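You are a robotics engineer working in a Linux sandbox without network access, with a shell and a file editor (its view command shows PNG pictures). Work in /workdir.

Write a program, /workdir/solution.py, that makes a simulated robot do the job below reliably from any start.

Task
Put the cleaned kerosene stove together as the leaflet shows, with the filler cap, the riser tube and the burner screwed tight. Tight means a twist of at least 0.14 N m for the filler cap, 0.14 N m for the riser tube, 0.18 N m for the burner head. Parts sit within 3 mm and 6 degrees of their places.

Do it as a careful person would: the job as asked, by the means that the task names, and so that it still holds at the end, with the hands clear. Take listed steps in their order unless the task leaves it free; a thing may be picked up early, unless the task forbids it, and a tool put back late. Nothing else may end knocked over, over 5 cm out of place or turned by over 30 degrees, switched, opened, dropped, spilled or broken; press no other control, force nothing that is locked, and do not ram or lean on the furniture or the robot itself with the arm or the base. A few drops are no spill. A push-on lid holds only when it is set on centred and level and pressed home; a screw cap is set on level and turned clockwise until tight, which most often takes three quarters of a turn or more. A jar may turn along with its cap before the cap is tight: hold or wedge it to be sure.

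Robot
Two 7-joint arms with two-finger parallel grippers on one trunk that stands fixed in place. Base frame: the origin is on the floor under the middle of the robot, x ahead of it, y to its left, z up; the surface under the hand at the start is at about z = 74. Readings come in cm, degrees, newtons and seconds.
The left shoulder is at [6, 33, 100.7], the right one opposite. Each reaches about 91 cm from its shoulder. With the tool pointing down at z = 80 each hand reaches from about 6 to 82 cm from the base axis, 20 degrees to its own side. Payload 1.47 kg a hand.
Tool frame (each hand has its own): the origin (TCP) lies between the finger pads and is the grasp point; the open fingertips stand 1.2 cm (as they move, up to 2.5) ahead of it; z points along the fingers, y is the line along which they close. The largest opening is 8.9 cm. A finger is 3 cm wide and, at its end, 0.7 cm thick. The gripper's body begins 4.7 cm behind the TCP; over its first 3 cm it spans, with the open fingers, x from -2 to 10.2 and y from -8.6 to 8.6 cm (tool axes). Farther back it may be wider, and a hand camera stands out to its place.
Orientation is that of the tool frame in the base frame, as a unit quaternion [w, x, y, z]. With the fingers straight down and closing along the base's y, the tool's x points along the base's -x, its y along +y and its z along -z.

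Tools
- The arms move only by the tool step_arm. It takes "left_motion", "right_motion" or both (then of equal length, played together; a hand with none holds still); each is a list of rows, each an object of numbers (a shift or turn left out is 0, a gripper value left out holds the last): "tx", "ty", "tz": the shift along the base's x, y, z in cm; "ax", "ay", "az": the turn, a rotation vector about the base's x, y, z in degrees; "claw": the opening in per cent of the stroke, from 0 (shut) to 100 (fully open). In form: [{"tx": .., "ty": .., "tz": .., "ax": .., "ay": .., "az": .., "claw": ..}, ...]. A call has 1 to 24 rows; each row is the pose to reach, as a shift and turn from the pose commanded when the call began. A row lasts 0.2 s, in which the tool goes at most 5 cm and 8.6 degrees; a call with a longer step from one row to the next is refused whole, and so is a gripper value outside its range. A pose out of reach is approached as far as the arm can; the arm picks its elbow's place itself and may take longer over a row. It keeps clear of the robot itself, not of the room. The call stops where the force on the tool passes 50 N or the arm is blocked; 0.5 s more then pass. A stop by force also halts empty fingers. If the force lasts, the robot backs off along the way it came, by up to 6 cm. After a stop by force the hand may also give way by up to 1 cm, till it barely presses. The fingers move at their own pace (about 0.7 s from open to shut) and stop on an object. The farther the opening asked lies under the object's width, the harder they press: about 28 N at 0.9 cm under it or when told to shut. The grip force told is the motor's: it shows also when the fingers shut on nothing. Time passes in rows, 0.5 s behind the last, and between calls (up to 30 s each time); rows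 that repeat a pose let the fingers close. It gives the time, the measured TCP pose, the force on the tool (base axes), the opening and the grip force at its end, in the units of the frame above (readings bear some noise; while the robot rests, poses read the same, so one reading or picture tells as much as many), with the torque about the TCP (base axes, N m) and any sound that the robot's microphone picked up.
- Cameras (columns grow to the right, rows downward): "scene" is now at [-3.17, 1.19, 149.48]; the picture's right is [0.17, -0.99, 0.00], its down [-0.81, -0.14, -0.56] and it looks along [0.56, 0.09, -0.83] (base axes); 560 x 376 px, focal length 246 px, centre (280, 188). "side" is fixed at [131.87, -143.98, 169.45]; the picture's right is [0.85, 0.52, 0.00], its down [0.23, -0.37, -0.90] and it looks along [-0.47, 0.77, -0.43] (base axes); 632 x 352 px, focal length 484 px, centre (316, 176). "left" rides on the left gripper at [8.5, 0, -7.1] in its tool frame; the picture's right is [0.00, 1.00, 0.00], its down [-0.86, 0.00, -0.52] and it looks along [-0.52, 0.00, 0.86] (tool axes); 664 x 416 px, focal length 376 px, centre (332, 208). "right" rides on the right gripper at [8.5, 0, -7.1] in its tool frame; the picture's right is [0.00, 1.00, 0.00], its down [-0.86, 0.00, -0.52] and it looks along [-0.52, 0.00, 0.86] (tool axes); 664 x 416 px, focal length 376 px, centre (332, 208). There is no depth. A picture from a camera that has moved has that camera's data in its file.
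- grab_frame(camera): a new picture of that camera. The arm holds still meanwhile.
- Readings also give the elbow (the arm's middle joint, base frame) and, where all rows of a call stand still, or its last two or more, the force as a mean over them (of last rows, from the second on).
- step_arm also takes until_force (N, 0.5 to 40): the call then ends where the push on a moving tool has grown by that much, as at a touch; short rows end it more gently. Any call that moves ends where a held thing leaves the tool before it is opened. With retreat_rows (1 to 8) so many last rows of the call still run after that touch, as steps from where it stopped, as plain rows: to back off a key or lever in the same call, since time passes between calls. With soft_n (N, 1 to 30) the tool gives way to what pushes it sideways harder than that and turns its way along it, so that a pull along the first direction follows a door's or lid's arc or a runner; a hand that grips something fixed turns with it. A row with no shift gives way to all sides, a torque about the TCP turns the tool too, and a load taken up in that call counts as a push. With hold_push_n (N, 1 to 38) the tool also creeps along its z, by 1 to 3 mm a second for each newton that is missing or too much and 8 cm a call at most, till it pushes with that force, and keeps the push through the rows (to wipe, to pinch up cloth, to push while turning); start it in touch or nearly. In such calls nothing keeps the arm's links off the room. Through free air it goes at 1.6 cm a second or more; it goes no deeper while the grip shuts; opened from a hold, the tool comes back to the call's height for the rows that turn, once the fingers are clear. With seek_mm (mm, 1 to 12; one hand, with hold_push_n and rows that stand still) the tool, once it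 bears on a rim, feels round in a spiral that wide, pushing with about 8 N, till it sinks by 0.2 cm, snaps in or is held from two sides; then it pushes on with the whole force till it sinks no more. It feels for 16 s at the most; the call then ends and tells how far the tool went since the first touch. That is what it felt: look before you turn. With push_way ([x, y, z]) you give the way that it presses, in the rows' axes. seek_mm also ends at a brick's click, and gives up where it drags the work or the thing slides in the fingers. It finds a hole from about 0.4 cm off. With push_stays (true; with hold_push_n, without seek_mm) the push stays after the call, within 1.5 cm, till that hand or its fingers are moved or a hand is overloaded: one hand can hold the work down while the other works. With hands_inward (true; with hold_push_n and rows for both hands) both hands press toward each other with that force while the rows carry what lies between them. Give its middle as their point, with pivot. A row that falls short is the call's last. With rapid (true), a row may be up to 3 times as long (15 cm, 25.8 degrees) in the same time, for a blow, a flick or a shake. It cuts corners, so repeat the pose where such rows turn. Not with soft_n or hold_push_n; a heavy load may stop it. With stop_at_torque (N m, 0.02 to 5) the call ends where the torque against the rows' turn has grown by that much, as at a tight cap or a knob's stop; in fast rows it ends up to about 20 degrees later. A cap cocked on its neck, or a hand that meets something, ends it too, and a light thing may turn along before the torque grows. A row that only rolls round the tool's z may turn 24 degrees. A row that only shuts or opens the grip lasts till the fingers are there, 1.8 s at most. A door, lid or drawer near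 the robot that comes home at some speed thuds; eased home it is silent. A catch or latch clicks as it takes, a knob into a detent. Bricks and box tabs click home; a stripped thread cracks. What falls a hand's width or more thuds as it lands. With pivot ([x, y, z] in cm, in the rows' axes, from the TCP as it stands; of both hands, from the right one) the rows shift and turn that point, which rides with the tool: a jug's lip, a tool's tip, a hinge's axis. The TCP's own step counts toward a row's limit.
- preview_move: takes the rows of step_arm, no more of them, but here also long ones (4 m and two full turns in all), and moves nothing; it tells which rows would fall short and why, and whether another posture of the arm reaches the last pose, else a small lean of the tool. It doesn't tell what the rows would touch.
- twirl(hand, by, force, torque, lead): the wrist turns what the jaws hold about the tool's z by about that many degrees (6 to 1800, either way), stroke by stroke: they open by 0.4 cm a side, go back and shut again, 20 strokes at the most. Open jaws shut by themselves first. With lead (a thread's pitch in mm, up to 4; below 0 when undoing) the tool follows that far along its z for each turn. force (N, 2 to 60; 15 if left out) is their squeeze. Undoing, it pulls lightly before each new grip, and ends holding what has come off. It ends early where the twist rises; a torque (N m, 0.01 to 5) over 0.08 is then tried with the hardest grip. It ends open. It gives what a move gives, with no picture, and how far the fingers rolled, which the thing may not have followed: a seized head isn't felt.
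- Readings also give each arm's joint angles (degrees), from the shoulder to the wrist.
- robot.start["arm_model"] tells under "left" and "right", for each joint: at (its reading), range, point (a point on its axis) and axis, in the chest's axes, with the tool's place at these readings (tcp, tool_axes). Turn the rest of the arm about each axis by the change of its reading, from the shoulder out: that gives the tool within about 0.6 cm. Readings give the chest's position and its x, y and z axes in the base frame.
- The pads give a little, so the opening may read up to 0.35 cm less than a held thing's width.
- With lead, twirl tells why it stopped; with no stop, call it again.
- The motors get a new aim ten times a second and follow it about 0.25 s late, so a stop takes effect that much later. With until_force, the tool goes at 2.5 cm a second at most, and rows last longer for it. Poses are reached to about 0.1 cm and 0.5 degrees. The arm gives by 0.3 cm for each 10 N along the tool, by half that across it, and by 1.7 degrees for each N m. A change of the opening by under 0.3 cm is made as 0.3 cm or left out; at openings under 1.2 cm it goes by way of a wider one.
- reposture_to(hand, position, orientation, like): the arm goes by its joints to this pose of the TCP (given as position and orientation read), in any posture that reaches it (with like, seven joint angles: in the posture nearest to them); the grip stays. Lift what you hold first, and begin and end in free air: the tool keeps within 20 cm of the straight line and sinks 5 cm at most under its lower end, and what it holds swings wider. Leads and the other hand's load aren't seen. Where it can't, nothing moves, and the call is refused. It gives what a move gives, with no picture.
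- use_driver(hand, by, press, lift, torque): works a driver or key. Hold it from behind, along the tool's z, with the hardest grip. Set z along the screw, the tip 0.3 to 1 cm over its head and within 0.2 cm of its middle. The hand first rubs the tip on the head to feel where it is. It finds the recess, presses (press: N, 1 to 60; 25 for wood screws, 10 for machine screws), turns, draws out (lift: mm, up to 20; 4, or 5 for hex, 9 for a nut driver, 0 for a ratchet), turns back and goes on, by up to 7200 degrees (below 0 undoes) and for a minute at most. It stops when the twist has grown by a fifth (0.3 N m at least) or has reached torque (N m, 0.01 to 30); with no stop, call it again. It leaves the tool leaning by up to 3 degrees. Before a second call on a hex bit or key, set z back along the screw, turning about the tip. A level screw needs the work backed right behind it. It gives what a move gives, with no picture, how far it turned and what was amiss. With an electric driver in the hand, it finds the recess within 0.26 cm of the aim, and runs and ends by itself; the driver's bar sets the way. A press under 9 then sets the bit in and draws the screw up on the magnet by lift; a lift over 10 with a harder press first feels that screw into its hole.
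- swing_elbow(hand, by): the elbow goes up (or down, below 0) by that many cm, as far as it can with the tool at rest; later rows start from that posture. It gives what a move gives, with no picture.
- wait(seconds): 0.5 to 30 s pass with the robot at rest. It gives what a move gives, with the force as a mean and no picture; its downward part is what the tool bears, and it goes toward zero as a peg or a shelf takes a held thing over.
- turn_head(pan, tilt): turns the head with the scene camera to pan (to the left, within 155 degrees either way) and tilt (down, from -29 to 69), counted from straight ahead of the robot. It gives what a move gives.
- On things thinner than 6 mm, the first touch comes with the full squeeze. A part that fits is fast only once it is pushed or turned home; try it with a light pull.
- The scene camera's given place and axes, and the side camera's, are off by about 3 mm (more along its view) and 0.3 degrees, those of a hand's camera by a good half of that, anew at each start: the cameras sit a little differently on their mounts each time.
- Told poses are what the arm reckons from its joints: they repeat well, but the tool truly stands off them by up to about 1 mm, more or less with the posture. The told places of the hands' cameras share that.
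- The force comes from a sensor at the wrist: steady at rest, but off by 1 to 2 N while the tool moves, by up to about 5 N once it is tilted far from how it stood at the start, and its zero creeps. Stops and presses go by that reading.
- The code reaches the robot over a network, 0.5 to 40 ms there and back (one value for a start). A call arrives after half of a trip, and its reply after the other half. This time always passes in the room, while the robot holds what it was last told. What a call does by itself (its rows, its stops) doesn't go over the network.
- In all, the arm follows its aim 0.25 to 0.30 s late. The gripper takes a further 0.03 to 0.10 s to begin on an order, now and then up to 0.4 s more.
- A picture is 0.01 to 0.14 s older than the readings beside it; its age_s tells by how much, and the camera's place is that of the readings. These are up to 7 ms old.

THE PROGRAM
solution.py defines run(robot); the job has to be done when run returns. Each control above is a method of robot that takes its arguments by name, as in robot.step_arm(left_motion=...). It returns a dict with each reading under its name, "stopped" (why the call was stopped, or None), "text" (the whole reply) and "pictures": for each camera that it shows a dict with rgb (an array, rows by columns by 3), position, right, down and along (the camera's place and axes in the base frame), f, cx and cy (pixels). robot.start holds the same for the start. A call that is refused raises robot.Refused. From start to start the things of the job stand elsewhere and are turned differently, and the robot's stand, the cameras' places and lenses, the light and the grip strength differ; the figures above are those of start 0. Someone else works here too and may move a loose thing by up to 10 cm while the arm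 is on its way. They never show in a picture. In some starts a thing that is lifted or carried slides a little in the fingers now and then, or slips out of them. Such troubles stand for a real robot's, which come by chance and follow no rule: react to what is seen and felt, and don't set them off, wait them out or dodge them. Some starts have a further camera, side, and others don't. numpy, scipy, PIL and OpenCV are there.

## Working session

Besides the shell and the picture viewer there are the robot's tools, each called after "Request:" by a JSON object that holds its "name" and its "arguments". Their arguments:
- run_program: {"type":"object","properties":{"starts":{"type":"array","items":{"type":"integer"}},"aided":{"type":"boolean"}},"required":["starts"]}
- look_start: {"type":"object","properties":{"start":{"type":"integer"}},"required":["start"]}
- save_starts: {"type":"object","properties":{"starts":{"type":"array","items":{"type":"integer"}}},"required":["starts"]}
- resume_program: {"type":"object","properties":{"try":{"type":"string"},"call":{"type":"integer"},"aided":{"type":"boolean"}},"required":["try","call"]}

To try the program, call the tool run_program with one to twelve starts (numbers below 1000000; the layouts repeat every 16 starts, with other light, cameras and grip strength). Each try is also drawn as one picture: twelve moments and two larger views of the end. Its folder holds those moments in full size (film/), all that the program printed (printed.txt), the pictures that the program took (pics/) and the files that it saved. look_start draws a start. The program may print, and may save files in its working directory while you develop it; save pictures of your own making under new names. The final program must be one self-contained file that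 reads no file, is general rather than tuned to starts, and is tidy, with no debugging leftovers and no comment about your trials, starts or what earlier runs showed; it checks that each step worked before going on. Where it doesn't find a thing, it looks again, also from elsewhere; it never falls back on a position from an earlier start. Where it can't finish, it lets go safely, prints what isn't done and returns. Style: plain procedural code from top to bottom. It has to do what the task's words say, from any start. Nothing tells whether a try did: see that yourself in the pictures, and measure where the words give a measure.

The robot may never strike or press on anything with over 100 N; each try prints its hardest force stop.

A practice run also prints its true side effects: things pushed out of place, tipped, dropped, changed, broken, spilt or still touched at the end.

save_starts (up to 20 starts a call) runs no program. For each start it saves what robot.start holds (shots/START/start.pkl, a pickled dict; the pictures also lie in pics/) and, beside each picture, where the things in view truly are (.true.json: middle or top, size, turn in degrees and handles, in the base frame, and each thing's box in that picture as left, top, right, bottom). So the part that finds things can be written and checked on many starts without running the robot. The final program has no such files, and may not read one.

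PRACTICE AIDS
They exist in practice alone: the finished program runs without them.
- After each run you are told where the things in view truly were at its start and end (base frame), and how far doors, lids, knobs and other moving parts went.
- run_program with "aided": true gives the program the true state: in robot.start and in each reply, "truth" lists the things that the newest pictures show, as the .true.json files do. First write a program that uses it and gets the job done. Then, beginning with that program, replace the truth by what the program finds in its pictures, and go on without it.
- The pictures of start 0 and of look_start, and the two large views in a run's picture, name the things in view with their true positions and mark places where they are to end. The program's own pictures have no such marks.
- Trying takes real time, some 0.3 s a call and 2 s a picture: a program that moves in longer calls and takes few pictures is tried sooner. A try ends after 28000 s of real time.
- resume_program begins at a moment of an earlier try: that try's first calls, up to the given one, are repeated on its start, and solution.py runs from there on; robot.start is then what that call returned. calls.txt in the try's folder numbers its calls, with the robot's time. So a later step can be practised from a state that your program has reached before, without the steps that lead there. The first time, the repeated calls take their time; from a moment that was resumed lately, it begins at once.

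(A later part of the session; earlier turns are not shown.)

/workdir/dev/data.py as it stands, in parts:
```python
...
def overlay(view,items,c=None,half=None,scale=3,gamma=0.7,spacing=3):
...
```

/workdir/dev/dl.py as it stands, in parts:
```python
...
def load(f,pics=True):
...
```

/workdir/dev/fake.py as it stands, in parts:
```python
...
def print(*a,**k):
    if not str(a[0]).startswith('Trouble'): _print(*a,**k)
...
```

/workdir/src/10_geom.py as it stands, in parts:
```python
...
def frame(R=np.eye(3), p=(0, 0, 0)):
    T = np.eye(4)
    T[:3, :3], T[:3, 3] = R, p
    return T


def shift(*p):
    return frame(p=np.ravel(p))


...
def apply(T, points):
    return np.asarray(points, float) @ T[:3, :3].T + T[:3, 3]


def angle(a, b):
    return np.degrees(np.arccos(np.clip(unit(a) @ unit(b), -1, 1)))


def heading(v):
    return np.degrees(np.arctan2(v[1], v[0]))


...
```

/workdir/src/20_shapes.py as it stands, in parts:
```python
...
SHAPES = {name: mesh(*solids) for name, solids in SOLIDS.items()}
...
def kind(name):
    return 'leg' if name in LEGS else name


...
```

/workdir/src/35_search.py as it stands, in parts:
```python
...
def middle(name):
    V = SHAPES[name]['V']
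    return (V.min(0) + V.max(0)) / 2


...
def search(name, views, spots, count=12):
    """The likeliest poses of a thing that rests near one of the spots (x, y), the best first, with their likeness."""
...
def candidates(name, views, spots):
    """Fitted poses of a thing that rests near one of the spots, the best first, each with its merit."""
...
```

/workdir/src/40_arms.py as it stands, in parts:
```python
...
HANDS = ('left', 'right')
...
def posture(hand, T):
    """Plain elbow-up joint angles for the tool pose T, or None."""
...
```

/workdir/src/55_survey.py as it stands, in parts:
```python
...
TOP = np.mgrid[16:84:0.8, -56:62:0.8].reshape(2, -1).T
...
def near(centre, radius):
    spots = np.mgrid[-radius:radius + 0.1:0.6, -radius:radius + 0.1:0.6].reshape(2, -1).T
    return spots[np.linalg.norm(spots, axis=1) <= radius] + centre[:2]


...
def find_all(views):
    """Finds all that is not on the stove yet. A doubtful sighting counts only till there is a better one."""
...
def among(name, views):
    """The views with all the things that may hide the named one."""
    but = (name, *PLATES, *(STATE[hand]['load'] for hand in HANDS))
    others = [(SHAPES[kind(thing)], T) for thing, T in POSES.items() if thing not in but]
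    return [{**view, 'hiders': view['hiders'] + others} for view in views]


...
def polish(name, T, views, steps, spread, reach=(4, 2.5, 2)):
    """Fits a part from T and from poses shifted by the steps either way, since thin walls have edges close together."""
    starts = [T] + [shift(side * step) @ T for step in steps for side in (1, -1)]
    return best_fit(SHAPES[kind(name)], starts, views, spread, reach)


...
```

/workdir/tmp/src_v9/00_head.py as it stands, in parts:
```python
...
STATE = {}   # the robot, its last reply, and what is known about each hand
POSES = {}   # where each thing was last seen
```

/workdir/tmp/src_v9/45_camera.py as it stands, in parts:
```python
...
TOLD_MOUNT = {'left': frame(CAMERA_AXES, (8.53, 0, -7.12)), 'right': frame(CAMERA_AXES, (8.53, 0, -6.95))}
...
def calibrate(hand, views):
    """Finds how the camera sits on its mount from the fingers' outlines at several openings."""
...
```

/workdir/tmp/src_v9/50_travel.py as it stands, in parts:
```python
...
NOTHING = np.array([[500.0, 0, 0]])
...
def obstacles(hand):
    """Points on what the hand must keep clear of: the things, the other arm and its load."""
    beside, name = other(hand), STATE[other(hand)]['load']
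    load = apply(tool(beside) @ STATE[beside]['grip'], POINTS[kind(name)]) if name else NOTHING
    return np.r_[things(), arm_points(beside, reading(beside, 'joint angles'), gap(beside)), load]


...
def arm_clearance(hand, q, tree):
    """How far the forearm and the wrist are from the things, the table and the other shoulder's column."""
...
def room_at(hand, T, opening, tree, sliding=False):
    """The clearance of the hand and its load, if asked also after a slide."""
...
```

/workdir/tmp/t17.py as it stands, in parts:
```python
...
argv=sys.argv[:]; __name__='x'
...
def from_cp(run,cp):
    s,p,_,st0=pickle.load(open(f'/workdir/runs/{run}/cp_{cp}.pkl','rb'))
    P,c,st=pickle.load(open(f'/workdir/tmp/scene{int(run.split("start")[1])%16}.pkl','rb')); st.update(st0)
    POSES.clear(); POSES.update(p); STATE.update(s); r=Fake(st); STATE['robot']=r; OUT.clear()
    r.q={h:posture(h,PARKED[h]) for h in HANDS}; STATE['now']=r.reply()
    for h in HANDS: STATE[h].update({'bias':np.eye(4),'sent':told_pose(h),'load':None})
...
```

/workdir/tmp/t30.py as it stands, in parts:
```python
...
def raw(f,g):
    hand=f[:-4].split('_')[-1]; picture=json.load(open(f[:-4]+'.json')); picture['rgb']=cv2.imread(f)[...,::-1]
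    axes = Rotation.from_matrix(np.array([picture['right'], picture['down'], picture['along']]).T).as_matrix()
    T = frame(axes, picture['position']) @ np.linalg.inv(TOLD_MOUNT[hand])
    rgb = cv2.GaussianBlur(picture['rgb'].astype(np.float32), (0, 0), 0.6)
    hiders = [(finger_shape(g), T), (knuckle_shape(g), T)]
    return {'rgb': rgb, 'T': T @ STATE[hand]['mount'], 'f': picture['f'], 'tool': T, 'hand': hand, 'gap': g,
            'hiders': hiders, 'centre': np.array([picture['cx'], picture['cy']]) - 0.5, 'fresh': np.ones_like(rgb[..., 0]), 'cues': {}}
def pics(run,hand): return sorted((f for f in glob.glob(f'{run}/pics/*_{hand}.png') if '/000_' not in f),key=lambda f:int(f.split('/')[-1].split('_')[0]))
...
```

```bash
cd /workdir; cat > tmp/t31.py <<'P'
exec(open('/workdir/tmp/t30.py').read().split("if __name__")[0])
s,P,*_=pickle.load(open('runs/037_start174/cp_done_spirit_cup.pkl','rb')); POSES.update(P)
for h in HANDS: STATE[h]['mount']=s[h]['mount']
name='burner head'; print(POSES[name].round(2))
ims=[]
for f in ('330_left','333_left','337_left','350_right','367_left','380_left','391_right','409_left'):
    v=raw(f'runs/036_start174/pics/{f}.png',7.2 if f[:3] not in('330','333') else 8.89)
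    T,sup=polish(name,POSES[name],among(name,[v]),0.25*v['T'][:3,:2].T,[0.15,0.15,0.15,0.7,0.7,0.01],(7,4,2.5,2))
    print(f,round(sup,2),T[:3,3]-POSES[name][:3,3],v['tool'][:3,3],v['tool'][:3,2])
    ims.append(overlay(v,[(SHAPES[name],T)],scale=360,half=90))
cv2.imwrite('tmp/a.png',np.vstack([np.hstack(ims[:4]),np.hstack(ims[4:])])[...,::-1])
P
export OMP_NUM_THREADS=1; python3 tmp/t31.py; sed -n 354,366p runs/037_start174/log.txt | cut -c1-150
```

```text
[[ 0.92  0.4   0.   33.47]
 [-0.4   0.92  0.   -2.95]
 [-0.   -0.    1.   74.82]
 [ 0.    0.    0.    1.  ]]
330_left 0.7 [ 0.01 -0.03  0.04] [36.62 -1.36 92.97] [ 0.1   0.04 -0.99]
333_left 0.66 [0.02 0.05 0.05] [34.57 -5.97 87.99] [-0.03  0.07 -1.  ]
337_left 0.58 [0.04 0.06 0.09] [33.17 -3.09 85.1 ] [-0. -0. -1.]
350_right 0.6 [0.08 0.21 0.06] [33.89 -2.69 85.22] [ 0.01  0.01 -1.  ]
367_left 0.57 [0.02 0.03 0.07] [33.18 -3.05 85.07] [ 0.  0. -1.]
380_left 0.65 [0.03 0.05 0.04] [34.54 -4.71 83.31] [-0.1   0.33 -0.94]
391_right 0.67 [0.04 0.15 0.02] [34.78 -4.91 83.53] [-0.11  0.32 -0.94]
409_left 0.72 [0.01 0.01 0.08] [30.99 -3.25 83.38] [ 0.33  0.05 -0.94]
266 repo l  p[36.79 -1.19 93.69] f[-0.3  0.  -0.2] m[ 0.02 -0.02 -0.01] g8.90/0 
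267 look left
268 repo l  p[34.93 -6.12 88.76] f[-0.2  0.1 -0.2] m[0. 0. 0.] g8.90/0 
269 look left
  seen burner head 0.76 [33.5  -2.95 77.35] tilt 0.0 
plan left 0.93 4.18 6.2 tilt 0 lean 0 False
270 repo l  p[33.43 -2.85 88.95] f[-0.3  0.   0. ] m[ 0.02 -0.01  0.  ] g8.90/0 
271 step l  p[33.43 -2.86 88.95] f[-0.3  0.  -0.2] m[ 0.02 -0.01  0.  ] g7.20/0 
272 step l  p[33.42 -2.84 85.95] f[-0.4 -0.1 -0.2] m[ 0.02 -0.02  0.  ] g7.20/0 
273 look left
  last look 0.59 [-0.01  0.05 -0.01] 0.0
274 step l  p[33.4  -2.79 84.41] f[-0.2  0.1  0. ] m[0.   0.01 0.01] g6.21/0 
275 step l {'until_force': 4} p[33.46 -2.82 80.95] f[-0.3  0.   0. ] m[ 0.01 -0.02  0.01] g6.21/0 
```

View /workdir/tmp/a.png

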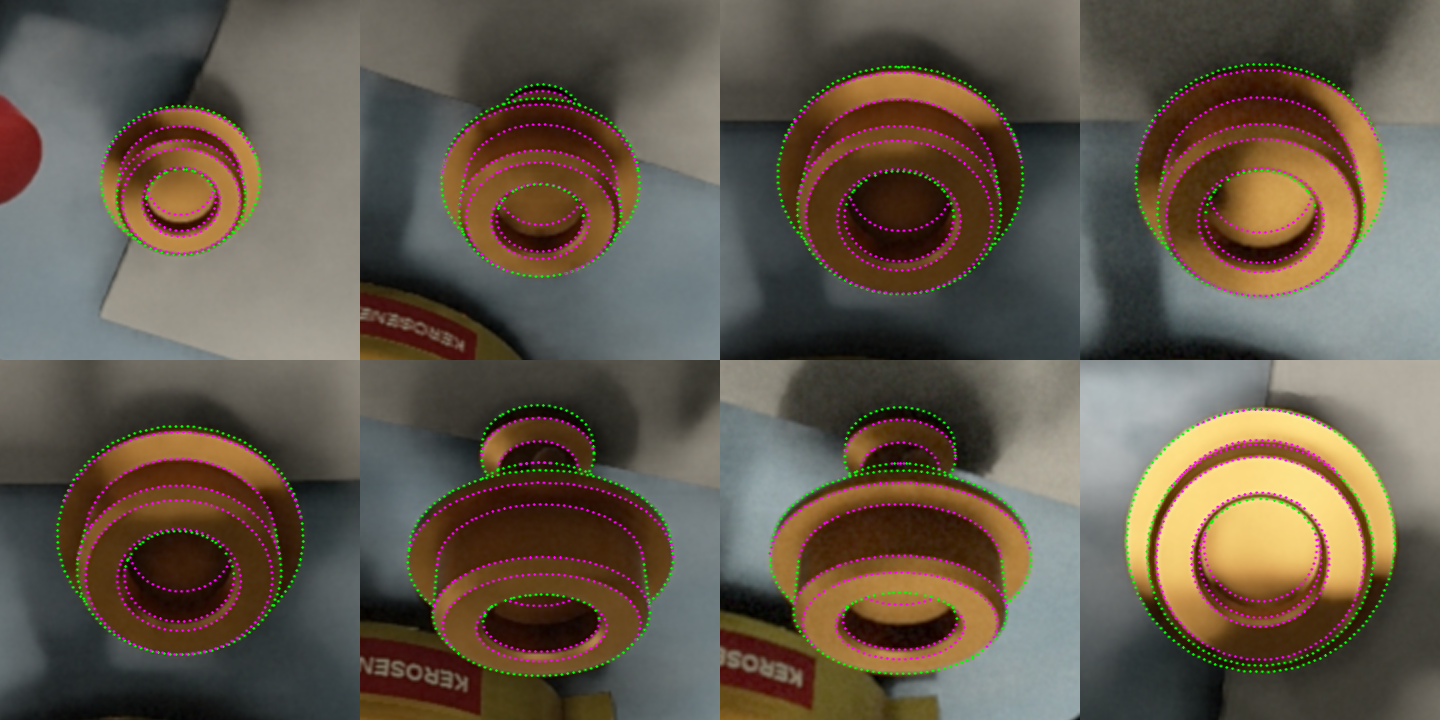

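```bash
cd /workdir; cat > tmp/t32.py <<'P'
exec(open('/workdir/tmp/t30.py').read().split("if __name__")[0])
def note(name, merit): print('  seen', name, round(float(merit), 2), apply(POSES[name], middle(kind(name))).round(2), 'tilt', round(angle(POSES[name][:3, 2], Z), 1), round(heading(POSES[name][:3, 0]), 1))
def log(*a): pass
def surv(run):
    POSES.clear(); STATE.update(clutter=NOTHING,mounted=[],taken=set())
    V=[]
    for hand in HANDS:
        vs=[raw(f,g) for f,g in zip(pics(run,hand),(8.89,6.5,4.0,8.89))]; calibrate(hand,vs); V+=vs
    find_all(V); return V
if __name__=='__main__':
  for run in sys.argv[1:]:
    V=surv('runs/'+run)
    ims=[overlay(v,[(SHAPES[kind(n)],T) for n,T in POSES.items()],c=(332,208),half=np.array([332,208]),scale=0.75,spacing=6) for v in V]
    cv2.imwrite('tmp/a.png',np.vstack([np.hstack(ims[:3]),np.hstack(ims[3:6]),np.hstack(ims[6:]+[0*ims[0]])])[...,::-1])
P
export OMP_NUM_THREADS=1; time python3 tmp/t32.py 036_start174; grep -n "seen" runs/037_start174/log.txt | head -12
```

```text
  seen rack 0.64 [46.4  35.87 75.76] tilt 0.2 93.7
  seen board 0.42 [ 41.68 -15.22  74.78] tilt 0.2 -0.0
  seen tank 0.46 [35.72 13.79 79.43] tilt 0.0 -87.7
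  seen pan ring 0.55 [ 49.2  -15.16  76.27] tilt 0.7 0.8
  seen filler cap 0.66 [ 34.57 -22.51  75.58] tilt 0.0 20.4
  seen spirit cup 0.59 [ 25.43 -15.47  75.37] tilt 0.2 4.8
  seen burner head 0.65 [33.54 -2.91 77.3 ] tilt 0.0 -39.1
  seen riser tube 0.53 [ 30.69 -28.64  75.62] tilt 126.2 111.8
  seen flame cap 0.59 [ 36.21 -16.25  75.97] tilt 0.0 177.6
  seen flame ring 0.66 [44.12 -1.66 75.56] tilt 13.5 -4.4
  seen pump plunger 0.63 [40.2  38.97 78.44] tilt 0.1 2.1
27:  seen rack 0.6 [46.42 35.88 75.8 ] tilt 0.2 93.5
28:  seen board 0.4 [ 41.67 -15.24  74.77] tilt 0.2 -0.2
29:  seen tank 0.42 [35.7  13.76 79.4 ] tilt 0.0 -87.8
30:  seen pan ring 0.54 [ 49.2  -15.18  76.27] tilt 0.6 
31:  seen filler cap 0.63 [ 34.57 -22.56  75.57] tilt 0.0 
32:  seen spirit cup 0.57 [ 25.4  -15.48  75.35] tilt 0.2 
33:  seen burner head 0.64 [33.48 -2.95 77.27] tilt 0.1 
34:  seen riser tube 0.53 [ 30.68 -28.7   75.54] tilt 126.1 
35:  seen flame cap 0.58 [ 36.25 -16.25  75.98] tilt 0.0 
36:  seen flame ring 0.6 [44.17 -1.72 75.53] tilt 12.9 
37:  seen pump plunger 0.6 [40.23 39.   78.45] tilt 0.1 
43:  seen filler cap 0.76 [ 34.49 -22.27  75.69] tilt 0.0 
real	0m34.179s
user	0m33.618s
sys	0m0.360s
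```

View /workdir/tmp/a.png

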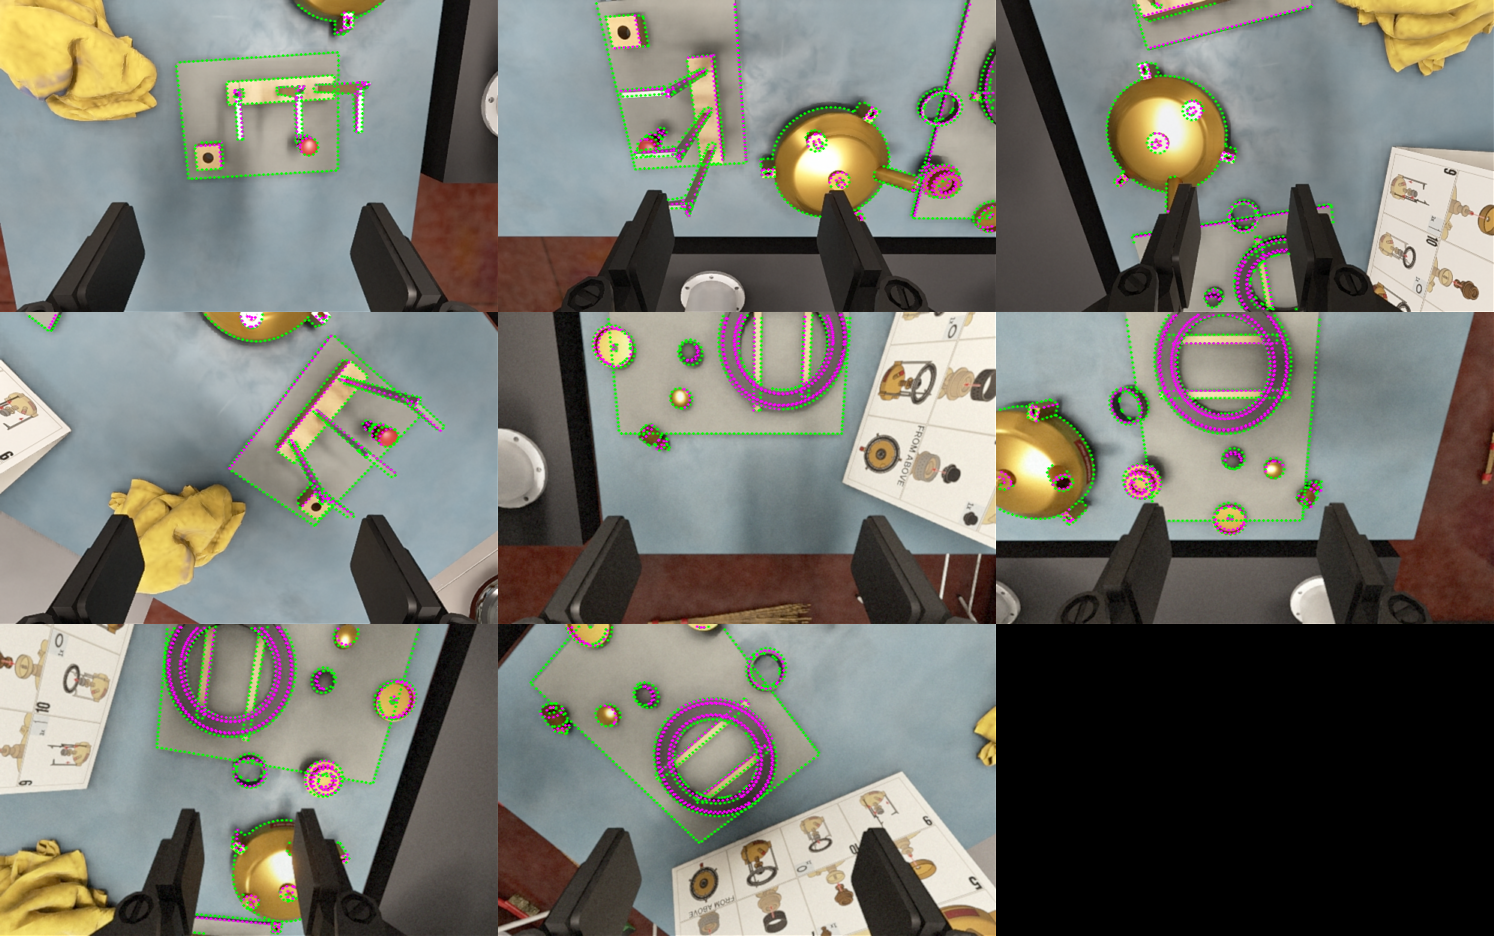

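```bash
cd /workdir; cat > tmp/t33.py <<'P'
exec(open('/workdir/tmp/t32.py').read().split("if __name__")[0])
s,P,*_=pickle.load(open('runs/037_start174/cp_done_spirit_cup.pkl','rb')); POSES.update(P)
for h in HANDS: STATE[h]['mount']=s[h]['mount']
name='burner head'
print([ (f.split('/')[-1][:5],round(json.load(open(f[:-4]+'.json'))['position'][2])) for f in sorted(pics('runs/036_start174','left')+pics('runs/036_start174','right'))][:50])
for a,b in (('330_left','333_left'),('340_left','342_left'),('344_left','346_left'),('353_right','357_right'),('359_right','362_right'),('370_left','372_left')):
    V=[raw(f'runs/036_start174/pics/{f}.png',8.89) for f in (a,b)]
    for c in ([33.5,-2.9],[33.5,-2.0]):
        print(a,c,[(apply(T,middle(name)).round(2),round(angle(T[:3,2],Z)),round(m,2)) for T,m in candidates(name,V,near(np.array(c),1.8))])
P
export OMP_NUM_THREADS=1; time python3 tmp/t33.py
```

```text
Traceback (most recent call last):
  File "/workdir/tmp/t33.py", line 1, in <module>
    exec(open('/workdir/tmp/t32.py').read().split("if __name__")[0])
    ~~~~^^^^^^^^^^^^^^^^^^^^^^^^^^^^^^^^^^^^^^^^^^^^^^^^^^^^^^^^^^^^
  File "<string>", line 1
    exec(open('/workdir/tmp/t30.py').read().split("
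                                                  ^
SyntaxError: unterminated string literal (detected at line 1)

real	0m0.049s
user	0m0.038s
sys	0m0.009s
```

```bash
cd /workdir; python3 - <<'P'
a=open('tmp/t30.py').read().split("if __name__")[0]
b=open('tmp/t32.py').read().split('\n',1)[1].split("if __name__")[0]
open('dev/raw.py','w').write(a+b)
P
sed -i "1s#.*#exec(open('/workdir/dev/raw.py').read())#" tmp/t33.py; export OMP_NUM_THREADS=1; time python3 tmp/t33.py
```

```text
[('006_l', 118), ('010_l', 116), ('014_l', 117), ('018_l', 116), ('022_r', 118), ('025_r', 116), ('029_r', 117), ('033_r', 116), ('036_r', 93), ('038_r', 93), ('042_r', 86), ('051_r', 99), ('054_r', 98), ('067_l', 87), ('075_r', 97), ('077_r', 97), ('138_l', 100), ('140_l', 100), ('144_l', 110), ('147_l', 96), ('151_l', 91), ('160_l', 92), ('164_l', 100), ('172_l', 102), ('174_l', 102), ('178_r', 93), ('181_r', 94), ('185_r', 89), ('194_r', 86), ('198_r', 86), ('209_l', 85), ('218_r', 98), ('222_r', 98), ('293_l', 103), ('295_l', 103), ('298_l', 93), ('304_l', 93), ('306_l', 93), ('309_l', 89), ('317_l', 102), ('319_l', 102), ('326_l', 105), ('328_l', 105), ('330_l', 101), ('333_l', 94), ('337_l', 92), ('340_l', 95), ('342_l', 95), ('344_l', 95), ('346_l', 95)]
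330_left [33.5, -2.9] [(array([33.52, -2.95, 77.39]), 0, np.float64(0.73))]
330_left [33.5, -2.0] [(array([33.52, -2.95, 77.38]), 0, np.float64(0.73))]
340_left [33.5, -2.9] [(array([33.52, -2.94, 77.36]), 0, np.float64(0.72))]
340_left [33.5, -2.0] [(array([33.52, -2.94, 77.36]), 0, np.float64(0.73))]
344_left [33.5, -2.9] [(array([33.53, -2.91, 77.35]), 0, np.float64(0.72))]
344_left [33.5, -2.0] [(array([33.53, -2.91, 77.35]), 0, np.float64(0.72))]
353_right [33.5, -2.9] [(array([33.54, -2.82, 77.36]), 0, np.float64(0.72))]
353_right [33.5, -2.0] [(array([33.54, -2.83, 77.36]), 0, np.float64(0.72))]
359_right [33.5, -2.9] [(array([33.54, -2.83, 77.37]), 0, np.float64(0.67))]
359_right [33.5, -2.0] [(array([33.54, -2.83, 77.38]), 0, np.float64(0.67))]
370_left [33.5, -2.9] [(array([33.52, -2.92, 77.35]), 0, np.float64(0.73))]
370_left [33.5, -2.0] [(array([33.52, -2.92, 77.34]), 0, np.float64(0.72))]
real	0m11.302s
user	0m10.899s
sys	0m0.205s
```

```bash
cd /workdir; cat > tmp/t34.py <<'P'
exec(open('/workdir/dev/raw.py').read())
for r in ('036','037'):
    fs=sorted(pics(f'runs/{r}_start174','left')+pics(f'runs/{r}_start174','right'))
    print([(f.split('/')[-1][:5],json.load(open(f[:-4]+'.json'))['position']) for f in fs[8:11]])
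V=surv('runs/036_start174')
del POSES['board']
for k in range(6):
    rng=np.random.default_rng(k)
    W=[{**v,'cues':{},'rgb':v['rgb']+rng.normal(0,0.5,v['rgb'].shape).astype(np.float32),'T':v['T']@shift(rng.normal(0,0.02,3))} for v in V]
    g=search('board',W,TOP)
    print(k,[(apply(T,middle('board'))[:2].round(1),round(heading(T[:3,0])),round(float(m),2)) for T,m in g[:5]])
    print('   ',[(apply(T,middle('board'))[:2].round(1),round(heading(T[:3,0])),round(float(m),2)) for T,m in candidates('board',W,TOP)])
P
export OMP_NUM_THREADS=1; time python3 tmp/t34.py | grep -v seen
```

```text
[('036_r', [30.04, -10.96, 92.88]), ('038_r', [46.34, -18.56, 92.8]), ('042_r', [40.02, -10.74, 86.47])]
[('036_r', [30.19, -10.68, 93.58]), ('038_r', [46.38, -18.29, 93.6]), ('045_l', [39.17, -29.29, 89.89])]
0 [(array([ 82.7, -10.2]), -13, 0.54), (array([ 41.7, -15.1]), 0, 0.48), (array([ 77.3, -13.5]), -103, 0.44), (array([ 82. , -12.9]), -13, 0.41), (array([ 81.5, -15.1]), -13, 0.39)]
    [(array([ 41.7, -15.2]), 0, 0.41), (array([ 82.8, -10.4]), -13, 0.38), (array([ 41.7, -15.2]), 180, 0.32), (array([ 82.8, -10.4]), 167, 0.29)]
1 [(array([ 82.7, -10.1]), -13, 0.54), (array([ 41.7, -15.1]), 0, 0.48), (array([ 77.3, -13.5]), -103, 0.44), (array([ 82. , -12.9]), -13, 0.41), (array([ 81.5, -15.2]), -14, 0.39)]
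    [(array([ 41.7, -15.2]), 0, 0.41), (array([ 83. , -10.5]), -13, 0.38), (array([ 41.7, -15.2]), 180, 0.31), (array([ 82.7, -10.4]), 167, 0.29)]
2 [(array([ 82.7, -10.1]), -13, 0.54), (array([ 41.7, -15.1]), 0, 0.48), (array([ 77.3, -13.5]), -103, 0.44), (array([ 82. , -12.9]), -13, 0.41), (array([ 81.5, -15.2]), -13, 0.39)]
    [(array([ 41.7, -15.2]), 0, 0.42), (array([ 82.9, -10.4]), -13, 0.38), (array([ 41.7, -15.2]), 180, 0.31), (array([ 82.9, -10.3]), 168, 0.29)]
3 [(array([ 82.7, -10. ]), -13, 0.55), (array([ 41.7, -15.1]), 0, 0.48), (array([ 77.3, -13.5]), -103, 0.45), (array([ 81.8, -13.9]), -13, 0.42), (array([ 82.1, -13. ]), -13, 0.41)]
    [(array([ 41.7, -15.2]), 0, 0.41), (array([ 82.9, -10.3]), -12, 0.38), (array([ 41.7, -15.2]), 180, 0.32), (array([ 82.7, -10.4]), 167, 0.3)]
4 [(array([ 82.7, -10.2]), -13, 0.55), (array([ 41.7, -15.1]), 0, 0.49), (array([ 77.3, -13.6]), -103, 0.45), (array([ 82. , -12.8]), -13, 0.41), (array([ 81.5, -15.1]), -13, 0.4)]
    [(array([ 41.7, -15.2]), 0, 0.43), (array([ 82.9, -10.4]), -13, 0.39), (array([ 41.7, -15.2]), 180, 0.32), (array([ 82.7, -10.4]), 167, 0.29)]
5 [(array([ 82.7, -10. ]), -13, 0.55), (array([ 41.7, -15.1]), 0, 0.49), (array([ 77.3, -13.6]), -103, 0.45), (array([ 82., -13.]), -13, 0.42), (array([ 81.5, -15.1]), -13, 0.4)]
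    [(array([ 41.7, -15.2]), 0, 0.41), (array([ 82.9, -10.3]), -12, 0.38), (array([ 41.7, -15.2]), 180, 0.32), (array([ 82.7, -10.4]), 167, 0.29)]
real	1m33.457s
user	1m32.126s
sys	0m0.397s
```

```bash
cd /workdir; cat dev/fake.py; cat tmp/t17.py; ls runs/036_start173/pics | tail -12; tail -32 runs/036_start173/calls.txt | tr '\n' ';'; cat runs/036_start173/printed.txt
```

```text
# kinematic stand-in for the robot: tests planning and travel, with perfect perception
exec(open('/workdir/dev/data.py').read())
import traceback, os
OUT=[]; VERB=os.environ.get('VERB')
def log(*a):
    if a[0] in ('TROUBLE',): OUT.append('\n   !! '+str(a[1]))
    if a[0]=='plan' and (a[2]<0.2 or a[-1] or VERB): OUT.append(f"[{CUR[0][:7]} {a[1][0]} m{a[2]} w{a[3]} t{a[6]} L{a[8]}{' VIA'*a[9]}]")
    if a[0]=='turning': OUT.append(f"<{a[2][0]}{a[4]}>")
def note(*a): pass
def checkpoint(*a): pass
CUR=['']
class Fake:
    class Refused(Exception): pass
    def __init__(s,st):
        s.start=st; s.q={h:np.array(st[h+'_joint angles'],float) for h in HANDS}; s.g={h:8.89 for h in HANDS}; s.w={h:0 for h in HANDS}; s.t=0; s.n=0; s.low={}
    def reply(s,stopped=None):
        r={'stopped':stopped,'text':'','time_s':s.t}; s.n+=1
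        for h in HANDS:
            T=forward(h,s.q[h])[0]
            r.update({h+'_position':T[:3,3],h+'_orientation':np.roll(Rotation.from_matrix(T[:3,:3]).as_quat(),1),h+'_finger_gap':s.g[h],h+'_joint angles':s.q[h].copy(),h+'_force':np.zeros(3),h+'_wrist_torque':np.zeros(3)})
        return r
    def step_arm(s,left_motion=None,right_motion=None,**o):
        h='left' if left_motion else 'right'; rows=left_motion or right_motion; T0=forward(h,s.q[h])[0]; s.t+=.5+.2*len(rows)
        assert len(rows)<=24
        for r in rows:
            T=frame(Rotation.from_rotvec([r['ax'],r['ay'],r['az']],degrees=True).as_matrix()@T0[:3,:3],T0[:3,3]+[r['tx'],r['ty'],r['tz']])
            q=inverse(h,T,s.q[h],0,0)
            if q is None: OUT.append(f'\n   ~~ row falls short {CUR[0]} {h} {T[:3,3].round()} {s.q[h].round()} '+' '.join(f.name for f in traceback.extract_stack()[-6:-3])); break
            s.q[h]=q
            if 'claw' in r: s.g[h]=max(r['claw']*STROKE/100,min(s.w[h],s.g[h]))
        if 'until_force' not in o and 'stop_at_torque' not in o and 'tank' in POSES:
            ot=arm_points(other(h),s.q[other(h)],s.g[other(h)])
            c=min(clearance(shift(0,0,50)@forward(h,s.q[h])[0],s.g[h],ot+50*Z)+1,arm_clearance(h,s.q[h],cKDTree(ot))+1)
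            if c<1.1: OUT.append(f'\n   ~~ arms close {c:.1f} {CUR[0]} {h} {forward(h,s.q[h])[0][:3,3].round()} {forward(other(h),s.q[other(h)])[0][:3,3].round()} hand {clearance(forward(h,s.q[h])[0],s.g[h],ot):.1f} '+' '.join(f.name for f in traceback.extract_stack()[-8:-4]))
        return s.reply()
    def preview_move(s,**a): return {'text':''}
    def reposture_to(s,hand,position,orientation,like):
        P=np.array([forward(hand,s.q[hand]+(np.array(like)-s.q[hand])*t)[0][:3,3] for t in np.linspace(0,1,25)])
        if cKDTree(np.linspace(P[0],P[-1],50)).query(P)[0].max()>20 or min(P[0,2],P[-1,2])-P[:,2].min()>5: OUT.append('\n  ~~ corridor')
        if like[3]>165: OUT.append(f'(q4 {like[3]:.0f} {CUR[0][:6]})')
        s.t+=1+np.abs(np.array(like)-s.q[hand]).max()/60; s.q[hand]=np.array(like); return s.reply()
def look(hand): return {'hiders':[],'T':tool(hand),'hand':hand,'tool':tool(hand)}
def in_hand(*a): return 1
def find_stove(*a): return True
def refit(name,T,views): return T,1
def polish(name,T,*a): return T,1
def candidates(name,views,spots): return [(POSES[CUR[0]],1)]
def among(name,views): return views
def survey():
    for h in HANDS: overview(h)
_take,_hold,_stroke,_letgo=take,hold_tank,stroke,let_go
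def take(name,plan): STATE['robot'].w[plan['hand']]=plan['width']; _take(name,plan)
def hold_tank(hand,T,w): STATE['robot'].w[hand]=w; STATE['robot'].w[other(hand)]=GRIPS[CUR[0]][0][0]; _hold(hand,T,w)
def stroke(hand,span,pace,wanted):
    t,f=_stroke(hand,span,pace,wanted); return t,0.3*((np.linalg.inv(seat(CUR[0]))@POSES[CUR[0]])[2,3]<0.1)
def lower(hand,goal,force,beyond):
    move(hand,carry_to(hand,goal),until_force=3); return 0
_lay=lay_down
def lay_down(hand,places):
    name=STATE[hand]['load']; _lay(hand,places)
    if not propped(name): POSES[name]=laid(name,centre_of(name)[:2],POSES[name][:3,:3])
_mount=mount
def mount(name): CUR[0]=name; _mount(name)
def trial(s,change=None,order=None):
    global ORDER
    P,c,st=pickle.load(open(f'/workdir/tmp/scene{s}.pkl','rb'))
    POSES.clear(); POSES.update(P); OUT.clear(); r=Fake(st); t0=time.time()
    STATE.update(robot=r,clutter=np.r_[c,NOTHING],surveys=0,mounted=[],taken=set(),fallen={},lost=set(),tried=Counter(),engaged='right'); STATE['now']=r.reply()
    for h in HANDS: STATE[h]={'bias':np.eye(4),'mount':TOLD_MOUNT[h],'sent':told_pose(h),'missed':[],'load':None,'holds tank':False}
    for h in HANDS: move(h,shift(0,0,max(0,108-tool(h)[2,3]))@tool(h))
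    if not order: survey()
    for name in ORDER:
        if order and name not in order:
            if ORDER.index(name)>ORDER.index(order[-1]): break
            POSES[name]=seat(name); STATE['mounted'].append(name); continue
        if change: change(name)
        if persist(mount,name,tries=3): OUT.append('\n   FAILED '+name); r.q={h:posture(h,PARKED[h]) for h in HANDS}; STATE['now']=r.reply(); [STATE[h].update({'load':None,'holds tank':False}) for h in HANDS]; POSES[name]=seat(name); STATE['mounted']=list(ORDER[:ORDER.index(name)+1])
    persist(clear_hands)
    return f'{s}: sim {r.t:.0f}s {r.n} calls cpu {time.time()-t0:.0f}s '+' '.join(OUT)
_go=go
def go(hand,T,opening=None):
    try: _go(hand,T,opening)
    except Trouble as e:
        tree=cKDTree(obstacles(hand))
        r=exits(hand,tool(hand),gap(hand),tree,reading(hand,'joint angles')); f=exits(hand,T,opening or gap(hand),tree)
        g=lambda c:[(round(float(P[2,3]),1),round(float(room_at(hand,P,gap(hand),tree)),2),round(float(arm_clearance(hand,q,tree)),1)) for P,q in c]
        OUT.append(f"\n   GO FAIL {[x.name for x in traceback.extract_stack()[-4:-1]]} from {tool(hand)[:3,3].round(1)} {tool(hand)[:3,2].round(2)} {reading(hand,'joint angles').round()} to {T[:3,3].round(1)} {T[:3,2].round(2)} {posture(hand,T)}\n      rises {g(r)}\n      falls {g(f)}")
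        raise
_print=print
def print(*a,**k):
    if not str(a[0]).startswith('Trouble'): _print(*a,**k)
if __name__=='__main__':
    for s in eval(sys.argv[1]): print(trial(s),flush=True)
import sys
argv=sys.argv[:]; __name__='x'
exec(open('/workdir/dev/fake.py').read())
def from_cp(run,cp):
    s,p,_,st0=pickle.load(open(f'/workdir/runs/{run}/cp_{cp}.pkl','rb'))
    P,c,st=pickle.load(open(f'/workdir/tmp/scene{int(run.split("start")[1])%16}.pkl','rb')); st.update(st0)
    POSES.clear(); POSES.update(p); STATE.update(s); r=Fake(st); STATE['robot']=r; OUT.clear()
    r.q={h:posture(h,PARKED[h]) for h in HANDS}; STATE['now']=r.reply()
    for h in HANDS: STATE[h].update({'bias':np.eye(4),'sent':told_pose(h),'load':None})
_rb=roundabout
def roundabout(h,a,b,t):
    t0=time.time(); w=_rb(h,a,b,t); OUT.append(f"\n RB {time.time()-t0:.1f}s "+(" ".join(f"{P[:3,3].round()}{q.round()}" for P,q in w) if w else "None")); return w
if argv[1:]:
    from_cp(argv[1],argv[2]); VERB=1
    print(persist(mount,argv[3],tries=3),' '.join(OUT))
160_left.json
160_left.png
168_left.json
168_left.png
170_left.json
170_left.png
175_right.json
175_right.png
177_right.json
177_right.png
184_left.json
184_left.png
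197 705.0 s step_arm;198 713.5 s step_arm;199 722.3 s step_arm;200 730.8 s step_arm;201 738.6 s step_arm;202 747.1 s step_arm;203 757.8 s step_arm;204 765.9 s step_arm;205 773.9 s step_arm;206 780.7 s step_arm;207 788.0 s step_arm;208 795.5 s step_arm;209 803.9 s step_arm;210 815.0 s step_arm;211 824.1 s step_arm;212 831.4 s step_arm;213 838.9 s step_arm;214 846.0 s step_arm;215 854.9 s step_arm;216 864.0 s step_arm;217 875.1 s step_arm;218 883.1 s step_arm;219 892.9 s step_arm;220 902.3 s step_arm;221 912.7 s step_arm;222 922.9 s step_arm;223 933.3 s step_arm;224 946.1 s step_arm;225 956.3 s step_arm;226 966.1 s step_arm;227 974.9 s step_arm;228 983.5 s step_arm;Trouble: the left hand did not get through.
Trouble: the left hand did not get through.
Trouble: the left hand did not get through.
Trouble: the left hand did not get through.
Trouble: the left hand did not get through.
Trouble: the left hand did not get through.
Trouble: the left hand did not get through.
Trouble: the left hand did not get through.
Trouble: the left hand did not get through.
Trouble: the left hand did not get through.
Not done: riser tube, spirit cup, burner head, flame ring, flame cap, first leg, second leg, third leg, pan ring.
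```

```bash
cd /workdir; cat > tmp/t35.py <<'P'
import sys; sys.argv=sys.argv[:1]
exec(open('/workdir/tmp/t17.py').read())
from_cp('037_start173','done_pump_plunger')
picture=json.load(open('runs/036_start173/pics/184_left.json'))
axes = Rotation.from_matrix(np.array([picture['right'], picture['down'], picture['along']]).T).as_matrix()
T = frame(axes, picture['position']) @ np.linalg.inv(TOLD_MOUNT['left'])
print(T.round(2)); name='riser tube'
print(POSES[name].round(2))
for low in (0,-0.8):
  for up in (0,1,3,6,10):
    P=shift(0,0,up)@T; q=posture('left',P); tree=cKDTree(obstacles('left'))
    print(up,q,None if q is None else (arm_clearance('left',q,tree),room_at('left',P,2.64,tree)))
  break
P
export OMP_NUM_THREADS=1; python3 tmp/t35.py; grep -n "plan" runs/037_start173/log.txt; sed -n 170,200p runs/036_start173/calls.txt | tr '\n' ';'
```

```text
[[ -0.32   0.95  -0.    27.12]
 [  0.95   0.32  -0.   -32.52]
 [  0.    -0.    -1.    82.87]
 [  0.     0.     0.     1.  ]]
[[  0.57   0.82  -0.    27.  ]
 [ -0.82   0.57   0.   -32.65]
 [  0.     0.     1.    74.84]
 [  0.     0.     0.     1.  ]]
0 [  58.17   56.43   26.13   58.8   -22.85   69.27 -169.55] (np.float64(1.0890007684758771), np.float64(0.9047593827394632))
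1 [  58.38   55.8    26.01   58.14  -22.39   70.41 -169.81] (np.float64(1.071936123710561), np.float64(1.753583805359646))
3 [  58.89   54.72   25.67   56.5   -21.48   72.82 -170.36] (np.float64(1.0360508555801466), np.float64(2.8))
6 None None
10 None None
44:plan left 0.7 2.86 4.9 tilt 0 lean 0 False
64:plan right 0.79 2.86 4.9 tilt 0 lean 0 False
171:plan left 0.79 2.38 4.4 tilt 0 lean 0 False
214:plan right 0.3 2.64 4.6 tilt 35 lean 35 False
326:plan left 0.78 5.38 7.4 tilt 0 lean 0 False
364:plan right 0.2 5.36 7.4 tilt 45 lean 135 True
391:plan left 0.02 5.36 7.4 tilt 55 lean 65 False
519:plan left 0.79 4.98 7.0 tilt 1 lean 0 False
558:plan left 0.65 2.36 4.4 tilt 0 lean 0 False
597:plan right 0.75 0.48 2.5 tilt 1 lean 0 False
643:plan left 0.59 0.48 2.5 tilt 2 lean 0 False
686:plan left 0.78 0.48 2.5 tilt 2 lean 0 False
729:plan right 0.91 2.7 4.7 tilt 0 lean 0 False
170 451.4 s step_arm;171 460.1 s step_arm;172 469.6 s step_arm;173 479.9 s step_arm;174 490.4 s step_arm;175 503.5 s step_arm;176 514.3 s step_arm;177 523.9 s step_arm;178 533.2 s step_arm;179 542.4 s step_arm;180 550.8 s step_arm;181 560.1 s step_arm;182 571.5 s step_arm;183 580.4 s step_arm;184 589.6 s step_arm;185 598.0 s step_arm;186 606.0 s step_arm;187 614.8 s step_arm;188 623.6 s step_arm;189 634.7 s step_arm;190 643.2 s step_arm;191 651.6 s step_arm;192 659.1 s step_arm;193 667.0 s step_arm;194 676.0 s step_arm;195 685.5 s step_arm;196 697.2 s step_arm;197 705.0 s step_arm;198 713.5 s step_arm;199 722.3 s step_arm;200 730.8 s step_arm;
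```

```bash
cd /workdir; cat runs/036_start171/printed.txt; python3 - <<'P'
import glob,cv2,numpy as np,json
fs=sorted(f for f in glob.glob('runs/036_start171/pics/*.png') if not f.split('/')[-1].startswith('000'))
sel=fs[18:30]
ims=[]
for f in sel:
    im=cv2.resize(cv2.imread(f),(498,312),interpolation=cv2.INTER_AREA)
    cv2.putText(im,f.split('/')[-1][:5],(3,14),0,0.5,(0,0,255),1)
    ims.append(im)
cv2.imwrite('tmp/a.png',np.vstack([np.hstack(ims[i:i+3]) for i in range(0,12,3)]))
P
sed -n '/done filler cap/,/done pump/p' runs/037_start171/log.txt | cut -c1-170
```

```text
Trouble: the pump plunger did not go in.
Trouble: the pump plunger does not sit in its place.
Trouble: the pump plunger was not found.
Trouble: the pump plunger was not found.
Trouble: the right hand did not get through.
Trouble: the pump plunger was not found.
Trouble: the pump plunger was not found.
Not done: pump plunger, riser tube, spirit cup, burner head, flame ring, flame cap, first leg, second leg, third leg, pan ring.
== checkpoint done filler cap call 116 t 241.6 07:07:22
117 repo r  p[ 23.95 -52.05 111.88] f[-0.2  0.2 -0.3] m[-0.04 -0.02  0.  ] g8.87/0 
118 repo l  p[55.83 37.93 91.66] f[-0.1 -0.2  0.3] m[ 0.04 -0.01  0.  ] g3.80/0 
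119 step l  p[55.94 37.88 91.67] f[ 0.  -0.2  0. ] m[ 0.04  0.01 -0.01] g8.87/0 
120 look left
121 step l  p[ 55.88  37.91 101.67] f[-0.4 -0.2 -0.1] m[ 0.05 -0.05  0.  ] g8.87/0 
122 repo l  p[54.53 42.84 92.6 ] f[-0.2 -0.1  0.3] m[ 0.03 -0.03 -0.01] g8.87/0 
123 step l  p[54.52 42.78 86.6 ] f[-0.3 -0.3  0.3] m[ 0.06 -0.04 -0.01] g8.87/0 
124 look left
  seen pump plunger 0.55 [57.8  41.   75.11] tilt 89.3 
plan left 0.3 2.38 4.4 tilt 14 lean 75 False
125 repo l  p[60.56 51.65 88.41] f[-0.4  0.   0. ] m[ 0.   -0.06  0.01] g8.87/0 
126 repo l  p[62.36 41.06 82.12] f[-0.3 -0.4  0.1] m[ 0.06 -0.04 -0.02] g8.87/0 
127 step l  p[62.32 41.07 82.14] f[ 0.  -0.1  0. ] m[ 0.02  0.02 -0.01] g5.40/0 
128 look left
  last look 0.62 [-0.17  0.07 -0.06] 0.7
129 step l  p[61.69 41.06 80.73] f[ 0.1 -0.4  0.2] m[ 0.06  0.   -0.01] g4.39/0 
130 step l {'until_force': 4} p[60.88 41.07 77.3 ] f[-0.4 -0.2  0.5] m[ 0.03 -0.08  0.  ] g4.39/0 
131 step l  p[60.89 41.07 77.32] f[-0.3  0.1  0.9] m[ 0.02 -0.06  0.  ] g2.36/23 
took pump plunger True 2.36 2.38 [-0.04 -0.01 -0.  ]
132 step l  p[60.89 41.06 83.34] f[-0.2 -0.3 -0.5] m[ 0.05 -0.03 -0.02] g2.36/23 
133 step l  p[ 60.91  41.1  104.29] f[-0.4  0.  -0.5] m[ 0.02 -0.06  0.  ] g2.36/23 
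134 repo l  p[20.85 14.88 96.87] f[-0.3 -0.2 -0.2] m[ 0.04 -0.02  0.04] g2.36/23 
135 step l  p[20.86 14.92 93.79] f[-0.5  0.  -0.1] m[ 0.04 -0.04  0.06] g2.36/22 
136 look left
in hand 0.57 [-0.44 -0.01  0.16] [0.08 2.99 0.1 ]
137 repo l  p[22.01  9.56 95.77] f[0.1 0.2 0. ] m[-0.04  0.    0.02] g2.36/23 
138 look left
in hand 0.66 [ 0.01  0.   -0.02] [0.01 0.2  0.01]
  seen tank 0.49 [35.01 11.3  79.34] tilt 0.0 -178.1
139 repo l  p[21.14 10.2  95.56] f[ 0.3  0.  -0.4] m[0.01 0.04 0.01] g2.36/22 
140 step l  p[21.17 10.27 92.55] f[-0.2 -0.1  0.1] m[ 0.01 -0.06 -0.02] g2.36/23 
141 step l  p[20.95 10.24 92.88] f[-0.2 -0.2 -0.1] m[ 0.03 -0.03 -0.02] g2.36/22 
142 step l {'until_force': 3} p[25.07 10.43 87.92] f[-0.2 -0.1 -0.1] m[ 0.02 -0.03 -0.01] g2.36/22 stopped in row 18 (left hand): the force on the tool changed by as much
  lowered -0.14
143 step l  p[25.07 10.42 87.92] f[-0.2 -0.1  0.3] m[ 0.01 -0.05 -0.01] g3.24/0 
144 step l  p[27.64  9.23 92.12] f[-0.2  0.2  0. ] m[-0.01 -0.01  0.  ] g3.24/0 
== checkpoint put pump plunger call 144 t 304.4 07:08:46
145 repo l  p[22.61  9.38 95.22] f[-0.2 -0.1  0.1] m[ 0.03 -0.02 -0.02] g3.24/0 
146 step l  p[22.62  9.38 95.22] f[0.  0.  0.4] m[ 0.01  0.01 -0.02] g8.87/0 
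147 look left
148 repo l  p[27.41  7.64 95.19] f[-0.2  0.   0.2] m[ 0.02 -0.03 -0.01] g8.87/0 
149 look left
  seen tank 0.52 [35.02 11.34 79.43] tilt 0.0 -178.3
CHECK pump plunger 0.54 [-0.03  0.05  0.02] 0.2
== checkpoint done pump plunger call 149 t 310.6 07:08:54
```

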